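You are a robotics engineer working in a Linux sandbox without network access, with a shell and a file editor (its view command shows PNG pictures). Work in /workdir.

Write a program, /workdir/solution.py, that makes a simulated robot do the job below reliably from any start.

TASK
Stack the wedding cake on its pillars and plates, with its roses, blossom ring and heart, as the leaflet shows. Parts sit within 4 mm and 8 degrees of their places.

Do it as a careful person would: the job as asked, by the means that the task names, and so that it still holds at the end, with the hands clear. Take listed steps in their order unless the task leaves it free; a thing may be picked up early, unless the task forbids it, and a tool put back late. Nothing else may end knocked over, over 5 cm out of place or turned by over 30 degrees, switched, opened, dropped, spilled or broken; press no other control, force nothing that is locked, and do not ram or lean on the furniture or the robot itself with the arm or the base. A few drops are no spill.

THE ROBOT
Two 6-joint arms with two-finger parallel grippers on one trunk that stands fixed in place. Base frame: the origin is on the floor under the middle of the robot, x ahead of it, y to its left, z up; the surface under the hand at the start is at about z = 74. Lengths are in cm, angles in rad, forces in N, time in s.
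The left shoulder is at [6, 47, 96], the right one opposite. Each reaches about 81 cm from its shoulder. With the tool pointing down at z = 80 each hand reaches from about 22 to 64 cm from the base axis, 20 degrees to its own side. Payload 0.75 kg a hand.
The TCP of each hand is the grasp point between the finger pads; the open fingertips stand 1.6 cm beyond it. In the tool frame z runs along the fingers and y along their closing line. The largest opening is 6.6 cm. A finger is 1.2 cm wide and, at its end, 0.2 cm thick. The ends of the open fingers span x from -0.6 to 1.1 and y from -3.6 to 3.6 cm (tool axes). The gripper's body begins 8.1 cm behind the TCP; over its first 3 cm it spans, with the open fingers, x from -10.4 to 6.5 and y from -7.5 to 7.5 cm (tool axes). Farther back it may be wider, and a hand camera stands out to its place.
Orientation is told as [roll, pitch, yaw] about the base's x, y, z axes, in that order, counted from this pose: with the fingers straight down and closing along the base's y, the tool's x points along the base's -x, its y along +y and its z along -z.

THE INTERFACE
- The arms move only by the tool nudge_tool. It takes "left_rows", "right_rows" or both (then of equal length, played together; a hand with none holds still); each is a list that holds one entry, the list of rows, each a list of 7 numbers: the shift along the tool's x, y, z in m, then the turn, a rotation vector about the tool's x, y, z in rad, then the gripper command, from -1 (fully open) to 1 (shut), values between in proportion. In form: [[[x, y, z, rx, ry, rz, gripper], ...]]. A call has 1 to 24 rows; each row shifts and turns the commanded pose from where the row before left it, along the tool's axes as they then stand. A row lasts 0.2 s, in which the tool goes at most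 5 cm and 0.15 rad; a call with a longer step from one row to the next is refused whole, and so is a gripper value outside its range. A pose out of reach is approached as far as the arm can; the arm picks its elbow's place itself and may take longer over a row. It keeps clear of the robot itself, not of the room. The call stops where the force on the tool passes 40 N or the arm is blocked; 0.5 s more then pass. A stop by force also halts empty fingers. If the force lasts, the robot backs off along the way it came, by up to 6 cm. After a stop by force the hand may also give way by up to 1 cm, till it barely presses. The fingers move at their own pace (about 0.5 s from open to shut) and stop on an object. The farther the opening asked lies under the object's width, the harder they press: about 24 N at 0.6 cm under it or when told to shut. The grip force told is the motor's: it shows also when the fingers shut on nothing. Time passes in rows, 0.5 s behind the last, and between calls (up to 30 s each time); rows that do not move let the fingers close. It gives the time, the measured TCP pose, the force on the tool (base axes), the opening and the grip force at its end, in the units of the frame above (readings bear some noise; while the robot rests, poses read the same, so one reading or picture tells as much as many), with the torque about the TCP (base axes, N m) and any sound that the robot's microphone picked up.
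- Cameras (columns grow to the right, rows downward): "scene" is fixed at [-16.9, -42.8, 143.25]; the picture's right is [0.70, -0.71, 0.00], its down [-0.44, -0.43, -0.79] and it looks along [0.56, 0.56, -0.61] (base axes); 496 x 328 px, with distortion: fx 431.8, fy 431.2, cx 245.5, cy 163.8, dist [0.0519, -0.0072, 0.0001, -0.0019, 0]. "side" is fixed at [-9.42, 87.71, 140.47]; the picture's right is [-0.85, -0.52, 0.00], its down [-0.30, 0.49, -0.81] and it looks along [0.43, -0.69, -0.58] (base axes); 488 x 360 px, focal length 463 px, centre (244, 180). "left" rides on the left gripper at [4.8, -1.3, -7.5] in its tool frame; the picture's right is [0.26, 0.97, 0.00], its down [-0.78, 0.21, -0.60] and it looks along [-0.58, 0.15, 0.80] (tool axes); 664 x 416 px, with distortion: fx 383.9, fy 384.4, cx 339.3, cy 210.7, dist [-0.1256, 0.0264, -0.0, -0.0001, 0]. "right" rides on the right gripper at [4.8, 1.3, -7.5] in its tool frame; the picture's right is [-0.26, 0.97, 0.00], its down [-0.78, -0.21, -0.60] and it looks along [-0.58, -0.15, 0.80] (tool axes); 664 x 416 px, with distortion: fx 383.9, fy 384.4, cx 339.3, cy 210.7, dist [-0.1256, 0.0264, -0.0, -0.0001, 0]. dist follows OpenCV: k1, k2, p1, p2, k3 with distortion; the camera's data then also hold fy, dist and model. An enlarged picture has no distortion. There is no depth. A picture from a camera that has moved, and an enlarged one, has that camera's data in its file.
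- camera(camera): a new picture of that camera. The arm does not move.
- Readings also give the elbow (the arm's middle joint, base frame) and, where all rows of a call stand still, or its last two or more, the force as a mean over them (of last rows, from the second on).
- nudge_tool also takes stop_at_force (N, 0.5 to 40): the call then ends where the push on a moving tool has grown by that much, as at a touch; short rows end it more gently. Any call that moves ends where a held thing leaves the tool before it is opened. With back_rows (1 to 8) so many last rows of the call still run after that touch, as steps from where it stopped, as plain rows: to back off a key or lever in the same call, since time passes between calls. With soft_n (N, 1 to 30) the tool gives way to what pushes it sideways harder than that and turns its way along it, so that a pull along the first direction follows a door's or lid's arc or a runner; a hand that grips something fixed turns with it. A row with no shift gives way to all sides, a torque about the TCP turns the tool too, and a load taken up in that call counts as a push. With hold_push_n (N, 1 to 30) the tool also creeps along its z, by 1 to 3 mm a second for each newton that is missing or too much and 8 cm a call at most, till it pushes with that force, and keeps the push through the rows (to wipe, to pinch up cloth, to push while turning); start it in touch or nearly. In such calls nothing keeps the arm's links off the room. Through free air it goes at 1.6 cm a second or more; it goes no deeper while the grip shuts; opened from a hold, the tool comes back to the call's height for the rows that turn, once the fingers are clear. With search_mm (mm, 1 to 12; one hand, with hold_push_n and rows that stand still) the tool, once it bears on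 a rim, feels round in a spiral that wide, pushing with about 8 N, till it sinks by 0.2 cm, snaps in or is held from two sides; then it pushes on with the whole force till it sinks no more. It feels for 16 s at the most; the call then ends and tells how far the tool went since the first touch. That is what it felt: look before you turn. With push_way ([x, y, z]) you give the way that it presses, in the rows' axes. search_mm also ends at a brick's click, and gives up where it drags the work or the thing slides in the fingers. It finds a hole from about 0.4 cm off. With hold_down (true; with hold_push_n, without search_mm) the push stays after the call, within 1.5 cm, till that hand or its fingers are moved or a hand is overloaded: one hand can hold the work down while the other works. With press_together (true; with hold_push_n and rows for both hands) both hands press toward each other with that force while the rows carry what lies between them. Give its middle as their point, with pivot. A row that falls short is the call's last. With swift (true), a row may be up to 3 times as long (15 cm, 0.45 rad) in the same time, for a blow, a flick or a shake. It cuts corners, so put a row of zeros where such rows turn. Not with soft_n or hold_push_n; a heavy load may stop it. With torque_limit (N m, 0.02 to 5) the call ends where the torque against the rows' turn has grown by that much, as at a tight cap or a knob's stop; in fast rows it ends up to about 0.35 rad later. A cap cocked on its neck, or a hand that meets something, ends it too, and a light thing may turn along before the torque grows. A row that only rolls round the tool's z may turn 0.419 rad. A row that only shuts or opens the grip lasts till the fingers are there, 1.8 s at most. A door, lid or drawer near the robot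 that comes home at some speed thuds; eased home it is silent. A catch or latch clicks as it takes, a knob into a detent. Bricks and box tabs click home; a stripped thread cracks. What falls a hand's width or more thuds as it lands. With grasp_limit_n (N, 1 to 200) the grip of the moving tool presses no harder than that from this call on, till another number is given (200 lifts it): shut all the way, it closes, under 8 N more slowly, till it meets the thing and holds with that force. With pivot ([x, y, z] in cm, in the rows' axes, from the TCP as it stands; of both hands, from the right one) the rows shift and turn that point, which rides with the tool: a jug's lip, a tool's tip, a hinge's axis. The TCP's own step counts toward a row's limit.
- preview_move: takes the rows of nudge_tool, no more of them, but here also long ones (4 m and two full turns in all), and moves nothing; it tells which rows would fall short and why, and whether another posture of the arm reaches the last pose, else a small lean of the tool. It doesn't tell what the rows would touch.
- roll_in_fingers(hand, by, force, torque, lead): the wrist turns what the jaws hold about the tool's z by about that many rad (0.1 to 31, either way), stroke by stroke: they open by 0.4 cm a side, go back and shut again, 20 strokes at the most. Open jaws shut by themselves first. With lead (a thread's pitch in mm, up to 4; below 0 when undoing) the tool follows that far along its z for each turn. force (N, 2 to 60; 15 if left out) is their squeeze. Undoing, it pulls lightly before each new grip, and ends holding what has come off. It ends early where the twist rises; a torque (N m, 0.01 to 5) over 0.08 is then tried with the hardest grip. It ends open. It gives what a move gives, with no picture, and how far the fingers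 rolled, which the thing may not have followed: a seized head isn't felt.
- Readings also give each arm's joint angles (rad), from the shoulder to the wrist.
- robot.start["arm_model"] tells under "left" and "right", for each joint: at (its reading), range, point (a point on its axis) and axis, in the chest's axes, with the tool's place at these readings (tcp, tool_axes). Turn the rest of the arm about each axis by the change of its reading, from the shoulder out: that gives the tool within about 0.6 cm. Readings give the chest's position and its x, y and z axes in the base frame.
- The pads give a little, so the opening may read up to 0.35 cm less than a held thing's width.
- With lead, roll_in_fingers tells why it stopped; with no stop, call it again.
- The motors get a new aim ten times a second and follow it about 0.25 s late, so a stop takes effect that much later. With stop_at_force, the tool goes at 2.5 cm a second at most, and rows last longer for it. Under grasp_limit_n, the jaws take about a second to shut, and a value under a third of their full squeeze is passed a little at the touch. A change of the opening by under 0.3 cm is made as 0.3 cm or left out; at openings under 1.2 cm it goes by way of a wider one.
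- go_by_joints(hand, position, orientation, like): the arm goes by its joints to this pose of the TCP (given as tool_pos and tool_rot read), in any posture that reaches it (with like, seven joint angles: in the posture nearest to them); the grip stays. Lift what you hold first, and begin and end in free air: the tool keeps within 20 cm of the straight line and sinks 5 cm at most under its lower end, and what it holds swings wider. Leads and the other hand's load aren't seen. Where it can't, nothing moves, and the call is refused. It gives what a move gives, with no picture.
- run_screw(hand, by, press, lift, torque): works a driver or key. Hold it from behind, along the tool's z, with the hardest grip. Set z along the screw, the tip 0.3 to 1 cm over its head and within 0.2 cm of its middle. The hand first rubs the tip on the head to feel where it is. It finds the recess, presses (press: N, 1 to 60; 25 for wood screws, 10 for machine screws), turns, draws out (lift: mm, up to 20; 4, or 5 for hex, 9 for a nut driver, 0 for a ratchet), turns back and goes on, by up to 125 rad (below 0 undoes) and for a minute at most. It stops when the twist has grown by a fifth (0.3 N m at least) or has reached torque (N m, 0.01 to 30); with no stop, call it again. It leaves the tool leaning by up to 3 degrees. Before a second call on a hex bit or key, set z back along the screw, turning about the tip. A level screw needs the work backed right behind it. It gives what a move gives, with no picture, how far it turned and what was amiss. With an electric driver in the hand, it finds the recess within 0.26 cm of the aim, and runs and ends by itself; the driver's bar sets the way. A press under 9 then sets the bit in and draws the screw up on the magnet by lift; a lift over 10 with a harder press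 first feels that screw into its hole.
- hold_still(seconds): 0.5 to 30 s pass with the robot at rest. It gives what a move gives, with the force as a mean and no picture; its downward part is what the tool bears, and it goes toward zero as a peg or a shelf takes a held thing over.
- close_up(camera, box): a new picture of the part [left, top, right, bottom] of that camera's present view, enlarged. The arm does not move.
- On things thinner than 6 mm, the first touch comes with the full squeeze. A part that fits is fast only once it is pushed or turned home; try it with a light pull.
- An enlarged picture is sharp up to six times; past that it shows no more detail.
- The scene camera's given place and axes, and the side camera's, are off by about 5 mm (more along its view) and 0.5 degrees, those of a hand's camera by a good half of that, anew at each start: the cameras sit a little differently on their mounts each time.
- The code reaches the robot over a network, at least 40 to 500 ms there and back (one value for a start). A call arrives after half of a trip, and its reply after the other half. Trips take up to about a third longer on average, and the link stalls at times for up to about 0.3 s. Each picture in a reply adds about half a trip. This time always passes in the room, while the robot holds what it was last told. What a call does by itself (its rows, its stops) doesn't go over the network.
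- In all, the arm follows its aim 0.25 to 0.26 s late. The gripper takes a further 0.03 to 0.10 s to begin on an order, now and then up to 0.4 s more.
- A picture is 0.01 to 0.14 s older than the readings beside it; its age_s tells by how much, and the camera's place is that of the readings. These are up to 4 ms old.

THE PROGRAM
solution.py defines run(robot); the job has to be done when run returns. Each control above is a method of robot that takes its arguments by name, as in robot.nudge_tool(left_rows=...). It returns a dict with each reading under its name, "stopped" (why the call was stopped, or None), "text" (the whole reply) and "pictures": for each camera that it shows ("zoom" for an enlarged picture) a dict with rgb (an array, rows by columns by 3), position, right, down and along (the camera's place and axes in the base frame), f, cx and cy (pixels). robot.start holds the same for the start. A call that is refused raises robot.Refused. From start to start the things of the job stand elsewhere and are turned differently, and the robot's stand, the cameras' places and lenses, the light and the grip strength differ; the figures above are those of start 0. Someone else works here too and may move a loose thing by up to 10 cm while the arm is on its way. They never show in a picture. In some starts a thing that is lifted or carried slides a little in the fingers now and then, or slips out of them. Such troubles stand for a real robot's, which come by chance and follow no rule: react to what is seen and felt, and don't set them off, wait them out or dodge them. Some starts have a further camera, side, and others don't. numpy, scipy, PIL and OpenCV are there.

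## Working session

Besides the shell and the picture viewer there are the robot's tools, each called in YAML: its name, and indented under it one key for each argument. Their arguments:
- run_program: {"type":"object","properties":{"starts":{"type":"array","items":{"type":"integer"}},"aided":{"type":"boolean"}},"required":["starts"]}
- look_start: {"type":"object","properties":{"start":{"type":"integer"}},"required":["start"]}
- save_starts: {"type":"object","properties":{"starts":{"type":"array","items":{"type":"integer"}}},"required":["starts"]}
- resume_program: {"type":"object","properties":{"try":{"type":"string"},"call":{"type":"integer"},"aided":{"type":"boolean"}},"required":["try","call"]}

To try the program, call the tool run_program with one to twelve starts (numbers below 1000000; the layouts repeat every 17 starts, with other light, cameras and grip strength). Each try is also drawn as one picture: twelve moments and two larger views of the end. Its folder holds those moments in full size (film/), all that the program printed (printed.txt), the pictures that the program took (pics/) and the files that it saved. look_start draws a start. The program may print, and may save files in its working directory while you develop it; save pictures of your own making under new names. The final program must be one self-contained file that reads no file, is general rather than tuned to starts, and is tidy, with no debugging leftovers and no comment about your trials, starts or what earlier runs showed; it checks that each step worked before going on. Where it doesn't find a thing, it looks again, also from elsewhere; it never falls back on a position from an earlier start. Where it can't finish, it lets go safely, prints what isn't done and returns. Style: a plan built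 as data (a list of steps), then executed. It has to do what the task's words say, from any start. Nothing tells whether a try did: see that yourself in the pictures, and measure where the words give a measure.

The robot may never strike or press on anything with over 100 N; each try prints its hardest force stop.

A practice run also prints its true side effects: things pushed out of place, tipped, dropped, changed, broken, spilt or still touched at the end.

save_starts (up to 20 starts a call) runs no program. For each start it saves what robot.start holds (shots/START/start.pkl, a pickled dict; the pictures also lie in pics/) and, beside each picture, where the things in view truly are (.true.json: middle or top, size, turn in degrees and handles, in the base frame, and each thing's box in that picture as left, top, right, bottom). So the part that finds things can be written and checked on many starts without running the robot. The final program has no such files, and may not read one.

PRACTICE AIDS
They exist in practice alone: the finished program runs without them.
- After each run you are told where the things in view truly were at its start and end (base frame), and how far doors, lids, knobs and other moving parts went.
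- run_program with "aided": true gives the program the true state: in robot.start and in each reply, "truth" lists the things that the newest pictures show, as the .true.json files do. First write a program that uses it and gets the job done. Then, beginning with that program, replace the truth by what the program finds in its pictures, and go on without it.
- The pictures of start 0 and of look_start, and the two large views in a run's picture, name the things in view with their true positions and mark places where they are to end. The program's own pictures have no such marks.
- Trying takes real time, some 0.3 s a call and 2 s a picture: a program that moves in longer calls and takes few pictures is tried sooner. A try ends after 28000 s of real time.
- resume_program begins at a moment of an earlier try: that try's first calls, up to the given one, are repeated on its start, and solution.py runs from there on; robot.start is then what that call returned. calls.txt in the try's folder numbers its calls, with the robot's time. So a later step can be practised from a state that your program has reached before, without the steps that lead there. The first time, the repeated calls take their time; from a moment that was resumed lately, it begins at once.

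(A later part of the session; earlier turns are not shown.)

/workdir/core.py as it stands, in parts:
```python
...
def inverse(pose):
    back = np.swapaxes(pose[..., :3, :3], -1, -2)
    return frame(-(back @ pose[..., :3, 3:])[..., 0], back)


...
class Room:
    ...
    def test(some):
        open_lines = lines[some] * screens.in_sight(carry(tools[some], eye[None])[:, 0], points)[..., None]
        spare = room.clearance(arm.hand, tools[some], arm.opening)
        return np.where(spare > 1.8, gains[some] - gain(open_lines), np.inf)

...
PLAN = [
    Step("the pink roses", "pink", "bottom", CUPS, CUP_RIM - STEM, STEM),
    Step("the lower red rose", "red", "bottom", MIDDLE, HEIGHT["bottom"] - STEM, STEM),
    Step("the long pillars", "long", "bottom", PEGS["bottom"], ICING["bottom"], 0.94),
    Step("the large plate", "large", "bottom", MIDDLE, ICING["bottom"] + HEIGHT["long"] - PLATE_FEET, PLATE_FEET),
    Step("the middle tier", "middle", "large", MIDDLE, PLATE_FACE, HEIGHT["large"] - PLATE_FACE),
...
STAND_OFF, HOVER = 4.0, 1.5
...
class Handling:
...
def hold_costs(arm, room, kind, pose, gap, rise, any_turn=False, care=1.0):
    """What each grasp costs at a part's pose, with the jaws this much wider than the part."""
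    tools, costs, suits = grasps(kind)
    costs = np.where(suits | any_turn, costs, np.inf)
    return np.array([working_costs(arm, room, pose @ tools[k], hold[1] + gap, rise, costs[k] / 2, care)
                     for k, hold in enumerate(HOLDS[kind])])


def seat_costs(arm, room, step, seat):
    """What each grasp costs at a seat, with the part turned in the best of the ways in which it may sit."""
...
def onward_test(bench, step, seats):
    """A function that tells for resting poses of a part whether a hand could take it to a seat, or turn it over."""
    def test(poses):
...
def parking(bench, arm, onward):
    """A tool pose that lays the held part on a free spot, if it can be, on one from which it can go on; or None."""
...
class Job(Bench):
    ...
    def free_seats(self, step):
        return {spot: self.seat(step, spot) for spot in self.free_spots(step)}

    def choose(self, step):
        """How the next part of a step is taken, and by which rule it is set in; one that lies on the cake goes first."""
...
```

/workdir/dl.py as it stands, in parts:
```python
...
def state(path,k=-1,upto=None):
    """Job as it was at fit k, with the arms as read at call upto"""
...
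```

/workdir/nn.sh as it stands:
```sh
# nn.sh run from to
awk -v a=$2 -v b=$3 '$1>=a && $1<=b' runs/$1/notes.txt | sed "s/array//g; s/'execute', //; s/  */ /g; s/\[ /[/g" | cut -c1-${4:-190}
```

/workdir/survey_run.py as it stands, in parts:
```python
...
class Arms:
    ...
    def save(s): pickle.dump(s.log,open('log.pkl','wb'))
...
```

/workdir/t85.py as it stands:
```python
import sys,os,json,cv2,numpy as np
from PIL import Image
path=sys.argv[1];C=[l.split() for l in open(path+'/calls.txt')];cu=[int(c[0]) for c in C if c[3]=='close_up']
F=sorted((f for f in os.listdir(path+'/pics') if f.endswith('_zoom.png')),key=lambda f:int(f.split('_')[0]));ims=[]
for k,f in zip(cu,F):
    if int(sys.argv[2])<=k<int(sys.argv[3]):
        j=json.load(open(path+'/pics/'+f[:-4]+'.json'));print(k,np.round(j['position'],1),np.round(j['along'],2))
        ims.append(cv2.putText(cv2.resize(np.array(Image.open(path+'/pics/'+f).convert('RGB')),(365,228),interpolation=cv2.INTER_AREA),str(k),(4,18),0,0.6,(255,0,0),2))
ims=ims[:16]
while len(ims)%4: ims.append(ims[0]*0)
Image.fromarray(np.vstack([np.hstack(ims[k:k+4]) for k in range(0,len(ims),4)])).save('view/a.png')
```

View /workdir/view/a.png

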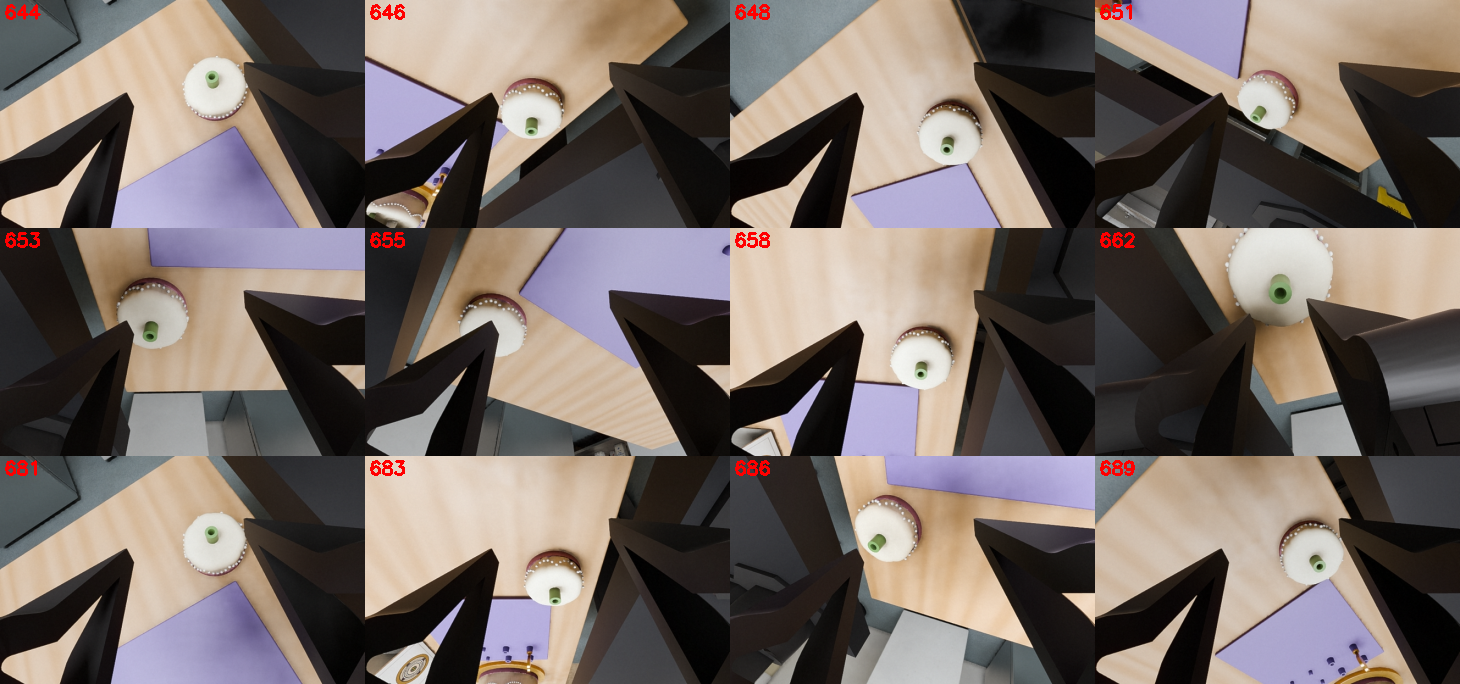

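```bash
cd /workdir && cat > t90.py <<'E'
from dl import *
import core
J=state('runs/032_start1071',120,663);step=PLAN[8]
print([(t.kind,t.place) for t in J.things if not t.seat])
for a in J.arms.values(): a.opening=6.6
seat=J.seat(step,0);print(seat)
for a in J.arms.values():
    room=J.room(a,alone=True)
    c=hold_costs(a,room,'top',seat,0.9,step.depth+HOVER)
    print(a.hand,np.isfinite(c).sum(-1)[0].T,'after sym',np.isfinite(seat_costs(a,room,step,seat)).sum(-1)[0].T)
h,w=J.choose(step);print(h.arm.hand,h.spot)
a=h.arm;p=h.part;p.origin=p.pose;p.pose=inverse(h.grasp);p.holder=a.hand;a.held=p;a.opening=h.width
orig=core.first_fit
def ff(costs,test,batch=24,most=720):
    order=np.argsort(costs)[:np.isfinite(costs).sum()]
    ex=np.concatenate([test(order[s:s+200]) for s in range(0,min(len(order),4000),200)])
    print(' n finite',len(order),'of',len(costs),'feasible',np.isfinite(ex).sum(),'onward',(ex<3).sum())
    return orig(costs,test,batch,most)
core.first_fit=ff
t=parking(J,a,onward_test(J,step,J.free_seats(step).values()));print((t@p.pose)[:3,3],J.edge,J.centre)
E
python t90.py; grep -h "SURVEY\|PICK top" runs/032_start1071/notes.txt runs/031_start1054/notes.txt | cut -c1-140 | head -4; grep -h "PICK top" runs/02[4678]_start{17,34,51,68,85}/notes.txt 2>/dev/null
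```

```text
[('bottom', array([37.  , 14.75, 74.02])), ('left tray', array([37.39, 42.65, 73.91])), ('right tray', array([ 38.17, -11.64,  74.05])), ('leaflet', array([53.24,  7.32, 73.97])), ('ring', array([28.57, 37.75, 74.78])), ('heart', array([30.11, -6.41, 75.02])), ('top', array([ 25.71, -30.48,  73.99]))]
[[ 1.   -0.06  0.   37.17]
 [ 0.06  1.    0.   14.58]
 [ 0.    0.    1.   96.42]
 [ 0.    0.    0.    1.  ]]
left [[23 22 16 15 13 13 14 12  0  0  0  0]
 [ 0 21 15 15 13 13 14 13  0  0  0  0]] after sym [[24 24 24 24 24 24 24 24  0  0  0  0]
 [ 0 24 24 24 24 24 24 24  0  0  0  0]]
right [[0 0 0 0 5 5 6 6 0 0 0 0]
 [0 0 0 0 4 6 6 6 0 0 0 0]] after sym [[0 0 0 0 0 0 0 0 0 0 0 0]
 [0 0 0 0 0 0 0 0 0 0 0 0]]
right None
 n finite 576 of 2928 feasible 576 onward 0
[ 37.78 -30.48  74.2 ] 18 [37.78 15.51 73.98]
71 SURVEY missing [] [37.   14.75 74.02] 3.4190836938616953 edge 18.894780979482235
621 PICK top right [ 46.05 -15.55  74.77] lean 0 tilt 0  spot None gap 1.6
659 PICK top right [ 25.64 -30.47  73.98] lean 0 tilt 0  spot None gap 1.6
704 PICK top right [ 25.86 -30.46  73.96] lean 1 tilt 0  spot None gap 1.6
609 PICK top left [ 46.03 -15.59  74.72] lean 0 tilt 66  spot 0 gap 1.6
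598 PICK top left [ 46.01 -15.49  74.73] lean 1 tilt 54  spot 0 gap 1.6
719 PICK top right [ 46.09 -15.59  74.77] lean 1 tilt 54  spot 0 gap 1.6
```

```bash
cd /workdir && sh nn.sh 032_start1070 372 600 170 | head -30; echo; sh nn.sh 032_start1066 325 385 170 | grep -v "glide\|settle"; sh nn.sh 032_start1066 685 1000 170 | head -50; python t85.py runs/032_start1070 386 420 >/dev/null; cp view/a.png view/b.png; python t85.py runs/032_start1066 705 760 > /dev/null; python - <<'E'
from PIL import Image; import numpy as np
a,b=np.array(Image.open('/workdir/view/b.png')),np.array(Image.open('/workdir/view/a.png'))
Image.fromarray(np.vstack([a[:456],b[:912]])).save('/workdir/view/a.png')
E
```

```text
372 PICK large right [33.37 -21.9 74.81] lean 0 tilt 42 spot 0 gap 1.6
376 fit#65 1 lar 0.71/19 moved [0.64 2.26 -0.03 -0.07 0.19 -5.24] slack [-0.04 -0.13 0.16 0. -0.02 0.01]
377 glide [1.93 -0.06 -1.53 -0.06 -0.24 0.44]
379 settle 3 [-1.27 -0.32 -0.24]
380 glide [0.54 -0.9 -0.33 0.28 0.09 0.01]
381 shut 1.3
382 glide [-1.43 1.16 1.11 0.2 0.36 0.33]
385 STOP stopped in row 15 (right hand): the held thing left the tool; the commanded pose is now the measured one None
386 TROUBLE a part (large) is not where it should be [33.26 -5.48 90.97] held ['advance', 'place', 'bring', 'travel', 'follow', 'send']
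406 fit#66 7 bot 0.43/203 lef 0.25/15 rig 0.45/106 sma 0.63/17 top 0.39/22 rin 0.61/5 sho 0.63/110 moved [-0.26 0.1 0. -0.18 0.42 -1.65] slack [-1.59 1.27 -1.21 -0.25 -0.
421 EVERYWHERE
467 fit#67 18 bot 0.48/304 lon 0.61/56 moved [-0.18 0.14 -1.17 -0.02 -0.24 -1.27] slack [0.18 -0.09 -0.6 0.02 -0.22 0.18]
467 fit#68 18 bot 0.47/305 lef 0.50/258 rig 0.55/252 moved [-0.13 -0.85 -0.02 0.02 -0.02 0.08] slack [-0.44 -0.43 0.48 -0.11 -0.14 0.04]
493 ON CAKE
507 fit#69 6 bot 0.32/181 lon 0.70/111 moved [0.04 -0.57 -0.17 -0.23 -0.18 0.27] slack [0.48 1.24 0.5 -0.31 -0.14 -0.01]
507 fit#70 6 bot 0.37/124 lar 0.16/139 moved [0.55 0.22 -0.84 0.31 -0.12 1. ] slack [-1.1 -3.43 -0.62 0.75 -0.51 0.47]
507 AFAR
532 fit#71 10 bot 0.51/112 lef 0.61/56 rig 0.30/20 sma 0.74/12 mid 0.66/120 top 0.58/31 rin 0.52/12 sho 0.48/19 moved [-1.81 -1.31 0.23 0.43 -0.01 16.94] slack [1.02 0.29
580 fit#72 10 bot 0.58/87 lef 0.29/5 rig 0.46/141 mid 0.49/29 top 0.55/107 sho 0.56/58 moved [-1.81 -1.31 0.23 0.43 -0.01 16.94] slack [5.65 -4.88 3.7 0.46 -0.86 0.6 ]
592 FOUND [('short', ([41.18, -5.94, 74.78]), 1), ('short', ([41.14, -11.25, 74.8 ]), 0)] missing ['large', 'heart']
592 TROUBLE a part for the large plate was not found ['advance', 'choose']
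594 EVERYWHERE

328 fit#55 3 bot 0.41/48 lon 0.69/36 moved [-0.1 -0.27 0.29 0.11 -0.12 -0.77] slack [0.11 2.42 0.47 0.22 -0.11 -0.09]
328 fit#56 3 bot 0.43/49 lon 0.73/36 moved [-0.05 -0. -0. -0.29 -0.07 -0.54] slack [0.11 1.85 1.43 0.54 -0.42 -0.31]
328 regain 0.73 slid [0.02 0.16 0.15] [-0.33 -0.26 -1.56]
333 fit#57 3 bot 0.43/51 lon 0.73/36 moved [0.12 -0.11 -0.34 0.31 -0.14 0.47] slack [-0.14 2.12 1.12 0.55 -0.45 -0.29]
333 observe 0.73 [0.3 0.64 15.4 -0.08 0.15 0. ]
336 fit#58 2 bot 0.39/30 lon 0.68/30 moved [-0.9 0.06 0.62 0.62 -0.36 0.94] slack [0.08 2.93 1.7 0.6 -0.53 -0.23]
336 observe 0.68 [0.39 -0.34 2.31 -0.39 0.53 -0. ]
340 fit#59 2 bot 0.43/30 lon 0.71/33 moved [0.29 0.94 -0.15 -0.29 -0.43 1.66] slack [-0.05 1.68 0.75 0.29 -0.31 -0.23]
340 CHECK True 0.69 [0.33 -0.55 0.12 0.44 -0.41 0. ]
340 PICK large left [28.16 -12.43 74.89] lean 0 tilt 30 spot 0 gap 1.6
344 fit#60 1 lar 0.72/17 moved [-0.13 -0.22 0.12 -0.31 0.25 0.4 ] slack [0.01 0.01 -0.69 0.04 -0.02 -0. ]
349 shut 1.33
351 STOP stopped in row 12 (left hand): the held thing left the tool; the commanded pose is now the measured one thud
352 TROUBLE a part (large) is not where it should be [28.69 -6.04 92.32] held ['advance', 'place', 'bring', 'travel', 'follow', 'send']
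372 fit#61 7 bot 0.40/94 lef 0.20/6 rig 0.75/132 top 0.60/76 sma 0.40/5 sho 0.63/48 moved [-0.32 -0.32 0.5 0.33 -0.05 1.83] slack [0.63 -3.95 -1.79 0.41 -0.03 -0.08]
372 FOUND [('large', ([27.53, -8.82, 75.05]), 3), ('heart', ([24.64, -1.83, 76.35]), 97)] missing []
372 PICK large left [27.53 -8.82 75.05] lean 3 tilt 30 spot 0 gap 1.6
375 fit#62 1 lar 0.73/18 moved [-0.19 -0.18 0.05 -0.24 0.14 0.5 ] slack [0.01 0.01 -0.3 0.02 -0.01 -0. ]
381 shut 1.33
686 fit#124 3 top 0.67/27 sma 0.52/4 rin 0.72/18 moved [0.48 0.09 0.66 0.12 2.79 0.09] slack [0.19 0.95 0.78 0.51 -0.19 -0.03]
686 fit#125 3 top 0.67/27 sma 0.52/4 rin 0.72/18 moved [-0.02 -0.03 0.01 0.11 -0.05 -0.09] slack [0.39 0.67 0.89 0.57 -0.14 -0.04]
686 regain 0.72 slid [0.16 0.09 0.64] [0.16 2.76 0.27]
691 settle 5 [-0.36 0.44 -0.13]
693 fit#126 3 bot 0.28/3 top 0.67/32 sma 0.50/5 rin 0.75/17 moved [0.03 0.12 -0.07 0.09 0.23 0.04] slack [0.52 0.27 1.17 0.56 -0.06 -0.03]
693 observe 0.75 [-0.27 0.09 24.77 -0.22 0.16 -0. ]
694 glide [0.13 0.34 -1.79 0.24 0.18 0.17]
696 fit#127 2 top 0.59/11 sma 0.55/3 rin 0.53/3 moved [-0. -0.3 -1.34 0.05 -0.05 0.1 ] slack [0.29 0.53 -1.04 0.63 -0.07 -0.04]
696 fit#128 2 top 0.63/10 sma 0.57/3 rin 0.55/3 moved [-0.04 -0.43 -2.24 0.03 -0.9 -0.01] slack [0.24 0.59 -1.57 0.62 -0.1 -0.04]
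696 fit#129 2 top 0.64/10 sma 0.57/3 rin 0.56/3 moved [0.02 -0.01 -0.07 -0.02 0.04 0.03] slack [0.3 0.67 -1.63 0.63 -0.11 -0.04]
696 regain 0.56 slid [0.14 -0.44 -2.34] [0.02 -1.05 0.07]
696 observe 0.53 [-0.1 1.01 10.81 -0.34 -0.15 0. ]
697 glide [-0.3 0.04 -0.49 -0.25 -0.14 0.02]
699 fit#130 2 top 0.69/16 moved [0.23 1. -0.61 0.82 1.44 -0.01] slack [0.17 0.61 -2.27 0.62 -0.14 -0.04]
699 fit#131 2 top 0.71/16 moved [1.16 0.56 -1.13 0.31 0.79 0.06] slack [0.2 0.64 -2.34 0.62 -0.13 -0.04]
699 fit#132 2 top 0.71/16 moved [-2.85 -2.08 -1.28 0.24 -3.56 -0.49] slack [0.31 0.71 -2.32 0.63 -0.12 -0.04]
699 regain 0.52 slid [-3.01 -2.2 -3.39] [-0.03 -6.63 -0.55]
699 observe 0.28 [-1.2 1.13 1.26 -1.57 -0.74 -0. ]
701 glide [-0.38 -1.48 1.59 -0.09 -0.49 0.38]
703 fit#133 2 top 0.75/16 sma 0.55/4 moved [1.25 -0.45 -0.91 1.1 0.69 -0.23] slack [0.21 0. -2.43 0.66 -0.3 -0.03]
703 CHECK True 0.47 [0.11 0.57 0.64 -0.06 0.59 0. ]
704 PICK heart right [24.64 -1.83 76.35] lean 98 tilt 90 spot None gap 1.6
707 fit#134 1 hea 0.61/16 moved [0.99 2.99 0.13 0.26 -0.1 -0.16] slack [-0.06 -0.17 -0.75 -0.02 0.01 0. ]
708 glide [-2.22 -1.82 -1.19 -0.5 0.9 0.04]
711 settle 4 [-0.31 -0.38 -1.1 ]
712 glide [-0.86 -1.45 -0.65 0.16 0.03 0.11]
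713 shut 1.27
714 glide [-0.03 -0.74 0.63 -0.02 -0.05 -0.09]
714 SET DOWN
718 glide [0.81 -1.08 -0.45 -0.09 -0.32 -0.2 ]
719 settle 2 [-1.48 -0.11 -0.93]
720 glide [1.47 -0.09 -0.1 0.29 -0.37 -0.13]
722 glide [-0.07 -1.58 0.73 -0.13 0.05 -0.03]
722 TROUBLE a part (heart) is not where it should be [33.69 -3.72 76.58] ['advance', 'set_down']
741 fit#135 7 bot 0.45/144 lef 0.35/20 rig 0.80/138 mid 0.31/5 lar 0.45/7 moved [-0.01 0.05 -0. 0. -0. -0.06] slack [1.57 -2.88 0.55 -0.04 0.04 0.03]
775 EVERYWHERE
819 fit#136 18 bot 0.43/378 mid 0.61/13 lar 0.62/17 moved [-0.01 0.05 -0. 0. -0. -0.06] slack [0.44 -1.02 -1.62 0.08 0.21 -0.22]
819 fit#137 18 bot 0.43/379 mid 0.48/14 lar 0.61/17 lef 0.69/210 rig 0.71/250 moved [-0.74 -0.55 -0.04 0.06 -0.03 -0.15] slack [2.85 -1.14 -0.35 -0.05 0.25 0.02]
862 ON CAKE
876 fit#138 6 bot 0.30/59 top 0.60/74 sma 0.62/32 mid 0.37/23 lar 0.70/26 moved [0.52 0.8 -0.1 0.07 0.25 -0.04] slack [-0.93 2.24 -1.21 -0.14 0.01 0.12]
876 AFAR
899 fit#139 10 bot 0.49/38 lef 0.65/87 rig 0.35/3 moved [-0.74 -0.55 -0.04 0.06 -0.03 -0.15] slack [1.49 -0.77 -0.37 -0.07 -0.14 -0. ]
957 fit#140 10 bot 0.58/111 mid 0.79/7 lar 0.63/7 lef 0.38/29 rig 0.62/112 moved [-0.74 -0.55 -0.04 0.06 -0.03 -0.15] slack [-0.1 0.15 -0.19 -0.01 -0.01 0.04]
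991 FOUND [('left tray', ([30.51, 46.61, 73.96]), 0), ('right tray', ([32.96, -6.92, 73.99]), 0)] missing ['heart']
991 TROUBLE a part for the heart was not found ['advance', 'choose']
993 EVERYWHERE
```

View /workdir/view/a.png

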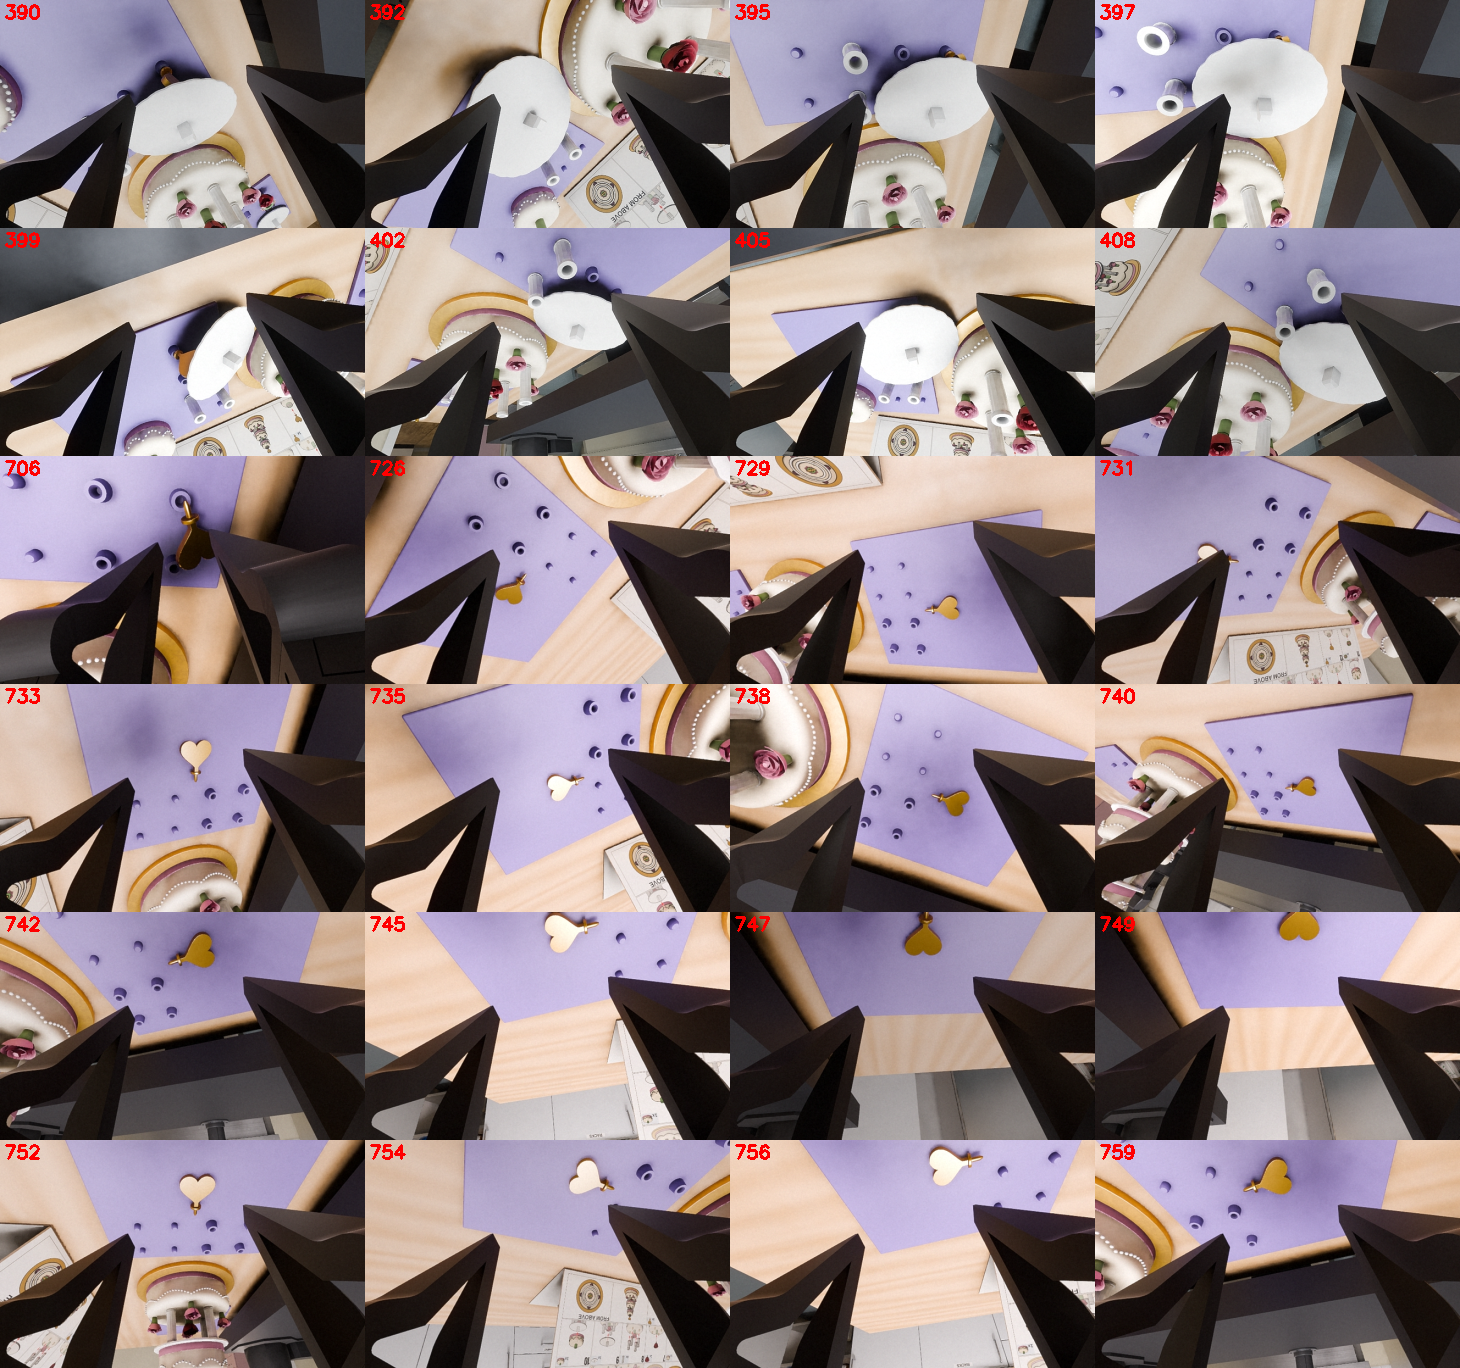

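```bash
cd /workdir && ls && wc -l src/*.py && ls runs | tail -30
```

```text
G.pkl
base.py
c1.py
c2.py
c3.py
cal7.pkl
core.py
dev_exp.py
dev_flip.py
dev_inj.py
dev_job.py
dev_prev.py
dev_rec.py
dev_rose.py
dev_survey.py
dl.py
dv.py
exp7.py
f1.py
g1.py
g2.py
g3.py
g4.py
geo.py
gfit.py
held.pkl
kin.py
mk.sh
mont.py
nn.sh
pics
plot.py
runs
shots
solution.py
src
start0
sub.py
surv.py
survey_run.py
t1.py
t10.py
t11.py
t12.py
t13.py
t14.py
t15.py
t16.py
t17.py
t18.py
t19.py
t2.py
t20.py
t21.py
t22.py
t23.py
t24.py
t25.py
t26.py
t27.py
t28.py
t29.py
t3.py
t30.py
t31.py
t32.py
t33.py
t34.py
t35.py
t36.py
t37.py
t38.py
t39.py
t4.py
t40.py
t41.py
t42.py
t43.py
t44.py
t45.py
t46.py
t47.py
t48.py
t49.py
t5.py
t50.py
t51.py
t52.py
t53.py
t54.py
t55.py
t56.py
t57.py
t58.py
t59.py
t6.py
t60.py
t61.py
t62.py
t63.py
t64.py
t65.py
t66.py
t67.py
t68.py
t69.py
t7.py
t70.py
t71.py
t72.py
t73.py
t74.py
t75.py
t76.py
t77.py
t78.py
t79.py
t8.py
t80.py
t81.py
t82.py
t83.py
t84.py
t85.py
t86.py
t87.py
t88.py
t89.py
t9.py
t90.py
view
   219 src/a_frames.py
   121 src/b_solids.py
   130 src/c_shapes.py
   347 src/d_vision.py
   223 src/e_room.py
   149 src/f_arm.py
   303 src/g_find.py
   351 src/h_bench.py
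   225 src/i_grasp.py
   356 src/j_job.py
    10 src/k_run.py
  2434 total
030_start1044
030_start1045
030_start1046
030_start1047
030_start1048
030_start1049
030_start1050
030_start1051
030_start1052
031_start1044
031_start1053
031_start1054
031_start1055
031_start1056
031_start1057
031_start1058
031_start1059
032_start1060
032_start1061
032_start1062
032_start1063
032_start1064
032_start1065
032_start1066
032_start1067
032_start1068
032_start1069
032_start1070
032_start1071
solution_030.py
```

```bash
cd /workdir && cat src/i_grasp.py
```

```text
# ---------------------------------------------------------------- the plan, and the choice of arm and grasp

AROUND = 24
SYMMETRY = {"large": 4, "small": 4, "middle": 4, "top": 4, "heart": 2}


@dataclass(eq=False)
class Step:
    """Parts of one kind go to these spots of their support, at this height, and sink in by this depth."""
    name: str
    kind: str
    support: str
    spots: np.ndarray
    height: float
    depth: float
    any_turn: bool = False

    @property
    def order(self):
        """In how many turns about its axis a part may sit."""
        return AROUND if self.any_turn else SYMMETRY.get(self.kind, AROUND)


MIDDLE = np.zeros((1, 2))
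PLAN = [
    Step("the pink roses", "pink", "bottom", CUPS, CUP_RIM - STEM, STEM),
    Step("the lower red rose", "red", "bottom", MIDDLE, HEIGHT["bottom"] - STEM, STEM),
    Step("the long pillars", "long", "bottom", PEGS["bottom"], ICING["bottom"], 0.94),
    Step("the large plate", "large", "bottom", MIDDLE, ICING["bottom"] + HEIGHT["long"] - PLATE_FEET, PLATE_FEET),
    Step("the middle tier", "middle", "large", MIDDLE, PLATE_FACE, HEIGHT["large"] - PLATE_FACE),
    Step("the upper red rose", "red", "middle", MIDDLE, HEIGHT["middle"] - STEM, STEM),
    Step("the short pillars", "short", "middle", PEGS["middle"], ICING["middle"], 0.94),
    Step("the small plate", "small", "middle", MIDDLE, ICING["middle"] + HEIGHT["short"] - PLATE_FEET, PLATE_FEET),
    Step("the top tier", "top", "small", MIDDLE, PLATE_FACE, HEIGHT["small"] - PLATE_FACE),
    Step("the blossom ring", "ring", "top", MIDDLE, ICING["top"], HEIGHT["top"] - ICING["top"]),
    Step("the heart", "heart", "top", MIDDLE, HEIGHT["top"] - STEM, STEM),
]

HOLDS = {  # the pads' height on the part, its width there, the first and every how many directions serve, a cost
    "pink": [(2.3, 2.65, 0, 1, 0)], "red": [(2.6, 3.1, 0, 1, 0)],
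    "long": [(5.0, 1.8, 0, 1, 0), (3.8, 1.8, 0, 1, 0.3)], "short": [(3.4, 1.8, 0, 1, 0), (2.6, 1.8, 0, 1, 0.3)],
    "large": [(2.2, 1.42, 0, 6, 0)], "small": [(2.2, 1.42, 0, 6, 0)],
    "middle": [(HEIGHT["middle"] - 0.85, 1.58, 0, 1, 0)], "top": [(HEIGHT["top"] - 0.85, 1.58, 0, 1, 0)],
    "ring": [(0.72, 3.76, 0, 1, 0)], "heart": [(3.3, 0.58, 0, 12, 0), (4.0, 3.95, 6, 12, 0.6), (1.35, 1.34, 0, 1, 2)]}
TILTS = np.radians([0, 15, 30, 42, 54, 66, 78, 90, 120, 135, 155, 180])
LEANS = {  # at which a part may be let go, and at which it then rests
    **dict.fromkeys(("pink", "red"), {56: 56, 78: 90, 88: 90, 97: 90, 180: 180}),
    **dict.fromkeys(("long", "short"), {0: 0, 90: 90}), "heart": {95: 95}}
STAND_OFF, HOVER = 4.0, 1.5


@dataclass
class Handling:
    """Which arm takes a part, at which tool pose in the part's frame, and to which spot."""
    arm: Arm
    part: Thing
    grasp: np.ndarray
    width: float
    gap: float
    spot: int
    aim: np.ndarray  # the tool pose that is being worked toward


def turns_over(holds):
    """Whether by these tool poses, in a part's frame, a part that stands on its head can be laid on its side."""
    return (holds[..., 2, 2] > 0.3) & (holds[..., 2, 2] < 0.8)


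def grasps(kind):
    """Tool poses in a part's frame, their costs and whether the part's sides suit, by hold, tilt, roll and direction."""
    hold, tilt, roll, direction = np.meshgrid(range(len(HOLDS[kind])), TILTS, (0, np.pi), range(AROUND), indexing="ij")
    height, _, first, every, cost = np.moveaxis(np.array(HOLDS[kind])[hold], -1, 0)
    turn = tool_turn(direction * 2 * np.pi / AROUND, tilt, roll)
    cost = np.where((tilt > 0) | (roll == 0), cost + 0.7 * (tilt - 0.55) ** 2 + 0.2 * roll, np.inf)
    cost += 9 * ((tilt > 2) & ~turns_over(turn))
    return frame(height[..., None] * UP - turn @ PAD, turn), cost, direction % every == first


def working_costs(arm, room, tools, opening, rise, costs, care=1.0):
    """Adds what it costs an arm to come to these tool poses along its fingers and to rise from them."""
    stages = [tools, tools @ frame([0, 0, -STAND_OFF]), shifted(tools, rise * UP), tools @ frame([0, 0, -1.5])]
    costs = costs + np.mean([awkwardness(arm.calibration.joints(stage), care) for stage in stages], 0)
    for tool in arm.shunned:
        costs += np.exp(-(((tools - tool) * [1.3, 1.3, 1.3, 0.25]) ** 2).sum((-1, -2)))
    for stage in stages:
        free = np.isfinite(costs)
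        if free.any():
            spare = room.clearance(arm.hand, stage[free], opening)
            costs[free] += np.where(spare > 0.04, 1.5 * ramp(spare, 0.7, 0) ** 2, np.inf)
    return costs


def hold_costs(arm, room, kind, pose, gap, rise, any_turn=False, care=1.0):
    """What each grasp costs at a part's pose, with the jaws this much wider than the part."""
    tools, costs, suits = grasps(kind)
    costs = np.where(suits | any_turn, costs, np.inf)
    return np.array([working_costs(arm, room, pose @ tools[k], hold[1] + gap, rise, costs[k] / 2, care)
                     for k, hold in enumerate(HOLDS[kind])])


def seat_costs(arm, room, step, seat):
    """What each grasp costs at a seat, with the part turned in the best of the ways in which it may sit."""
    costs = hold_costs(arm, room, step.kind, seat, 0.9, step.depth + HOVER, step.any_turn)
    if step.kind == "heart":  # by its collar it can be moved, but not set in
        costs[-1] = np.inf
    costs = costs.reshape(*costs.shape[:-1], step.order, -1).min(-2)
    if step.kind == "top":  # its square hole is not seen before it is lifted
        costs[:] = costs.max(-1, keepdims=True)
    return np.tile(costs, step.order)


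def grazing(kind, pose, care=1.0):
    """The pose by which a part's grasps are tried; the fingertips may touch down beside a low hold, or at need."""
    low = 0.6 * (lean_of(pose) > 1.2) if kind == "heart" else 0.3 * (lean_of(pose) > 2.5)
    return shifted(pose, (low + 0.6 * (1 - care)) * UP)


def same_poses(part):
    """The poses in which a part's model fills the same room, with a round part's y level."""
    if part.kind in SYMMETRY:
        poses = [part.pose]
    else:
        poses = [pointing(part.place, part.pose[:3, 2])]
    if part.kind in ("long", "short"):
        poses.append(pointing(carry(part.pose, HEIGHT[part.kind] * UP), -part.pose[:3, 2]))
    elif part.kind == "heart":
        poses.append(part.pose @ standing((0, 0, 0), np.pi))
    return [pose for pose in poses if pose[2, 2] > -0.6] or poses


def choose_handling(bench, step, parts, seats, care):
    """Pairs parts with seats (given by spot) so that all is easiest, and gives the pair to do first, or None.

    Without seats it gives the easiest way to pick up one of the parts.
    """
    options = {}
    for arm in bench.arms.values():
        room, clear = bench.room(arm, alone=True), bench.room(arm, without=parts, alone=True)
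        places = {spot: seat_costs(arm, clear, step, seat) for spot, seat in seats.items()} or {None: 0.0}
        spare_reach = 0.03 * np.linalg.norm(bench.cake.place - SHOULDER[arm.hand]) * (len(parts) > len(seats) > 0)
        for index, part in enumerate(parts):
            for pose, gap in itertools.product(same_poses(part), (1.6, 0.9)):
                picks = hold_costs(arm, room, step.kind, grazing(step.kind, pose, care), gap, 3.0, care=care)
                picks += 1.6 - gap - spare_reach
                for spot, place in places.items():
                    total = picks + place
                    best = np.unravel_index(total.argmin(), total.shape)
                    if total[best] < options.get((index, spot), [np.inf])[0]:
                        grasp, width = grasps(step.kind)[0][best], HOLDS[step.kind][best[0]][1]
                        handling = Handling(arm, part, grasp, width, gap, spot, pose @ grasp)
                        options[index, spot] = total[best], 2 * picks[best] - total[best], handling, pose
    spots = list(seats) or [None]
    table = [[options.get((index, spot), [50])[0] for spot in spots] for index in range(len(parts))]
    pairs = [(index, spots[column]) for index, column in zip(*linear_sum_assignment(table))]
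    feasible = [options[pair] for pair in pairs if pair in options]
    if not feasible:
        return None
    *_, handling, pose = min(feasible, key=lambda option: option[1])
    handling.part.pose = pose
    return handling


def onward_test(bench, step, seats):
    """A function that tells for resting poses of a part whether a hand could take it to a seat, or turn it over."""
    def test(poses):
        onward = np.zeros(len(poses), bool)
        for arm, room, holds, width in ways:
            tools = np.array([grazing(step.kind, pose) for pose in poses])[:, None] @ holds
            tried = (tools[..., 2, 2] < -0.5) & (abs(tools[..., 2, 1]) < 0.3) & ~onward[:, None]
            tried &= turns_over(holds) == (poses[:, 2, 2:3] < -0.5)
            if tried.any():
                costs = working_costs(arm, room, tools[tried], width + 1.6, 3.0, np.zeros(tried.sum()))
                onward[tried.nonzero()[0][costs < 2.0]] = True
        return onward

    ways = []
    for arm in bench.arms.values():
        room, (tools, _, suits) = bench.room(arm, alone=True), grasps(step.kind)
        usable = suits & (np.isfinite([seat_costs(arm, room, step, seat) for seat in seats]).any(0) | turns_over(tools))
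        ways += [(arm, room, tools[k][usable[k]], hold[1]) for k, hold in enumerate(HOLDS[step.kind])]
    return test


def tips_clear(arm, tools):
    """These tool poses, raised by as much as the fingertips stand out below the held part."""
    half = arm.opening / 2 + 0.7
    bodies = carry(arm.held.pose, arm.held.shape.skin), ring_at(oblong(-0.2, 0.8, -half, half), 1.6)
    underside, tips = ((tools[..., 2, :3] @ points.T).min(-1) for points in bodies)
    return shifted(tools, (underside - tips).clip(0)[..., None] * UP)


def parking(bench, arm, onward):
    """A tool pose that lays the held part on a free spot, if it can be, on one from which it can go on; or None."""
    def laid(leans, spins):
        rests = np.array([turn for spin in spins for turn in turns(leans, 12, spin=spin)])
        feet = np.c_[(rests @ part.shape.centre)[:, :2], (part.shape.corners @ rests[:, 2].T).min(0)]
        return frame(thinned(spots, 80)[:, None] - feet, rests).reshape(-1, 4, 4)

    def test(some):
        extra = working_costs(arm, room, tools[some], arm.opening + 1.0, 4.0, np.zeros(len(some)))
        free = np.isfinite(extra)
        if free.any():
            extra[free] += 3 * ~onward(settled[some][free])
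        return extra

    part, room, floor = arm.held, bench.room(arm, alone=True), floor_under(bench.things)
    spots = bench.centre[:2] + np.mgrid[-22:14:2.0, -46:47:2.0].reshape(2, -1).T
    radius = np.linalg.norm(part.shape.corners[:, :2], axis=1).max() if part.kind in LARGE else part.shape.radius
    around = spots[:, None] + np.vstack([circle(share * (radius + 1), 12, share) for share in (0.2, 0.65, 1)])
    heights = floor(around[:, :24].reshape(-1, 2)).reshape(len(spots), -1)
    free = (np.ptp(heights, axis=1) < 0.1) & (heights[:, 0] < TRAY_TOP + 0.1)
    free &= spots[:, 0] > bench.edge + (radius if part.kind in LARGE else radius + 2.5)
    free &= room.gaps(np.dstack([around, np.tile(heights[:, :1] + 0.6, 36)])).min(1) > 0.55
    spots, order = np.c_[spots, heights[:, 0] + 0.2][free], 4 if part.kind in LARGE else 12
    leans, spins = LEANS.get(part.kind, {0: 0}), np.pi / 2 + np.arange(order) * 2 * np.pi / order
    poses = laid(leans, spins)
    settled = laid(leans.values(), [np.pi / 2] * order if part.kind == "heart" else spins)  # the heart falls flat
    tools = tips_clear(arm, poses @ inverse(part.pose))
    costs = awkwardness(arm.calibration.joints(tools)) + 0.03 * abs(poses[:, 1, 3]) - poses[:, 2, 2] + tools[:, 2, 2]
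    costs += 3 * (tools @ part.pose - poses)[:, 2, 3] + 2 * abs(settled - poses)[:, 2, 2] + 4 * (settled[:, 2, 2] < -0.5)
    costs[(tools[:, 2, :3] @ SHAPES["hand"].corners.T).min(1) + tools[:, 2, 3] < TABLE + 0.5] = np.inf
    best = first_fit(costs + 0.6 * abs(poses[:, 2, 0]) * (part.kind == "heart"), test, most=4000)
    return None if best is None else tools[best]
```

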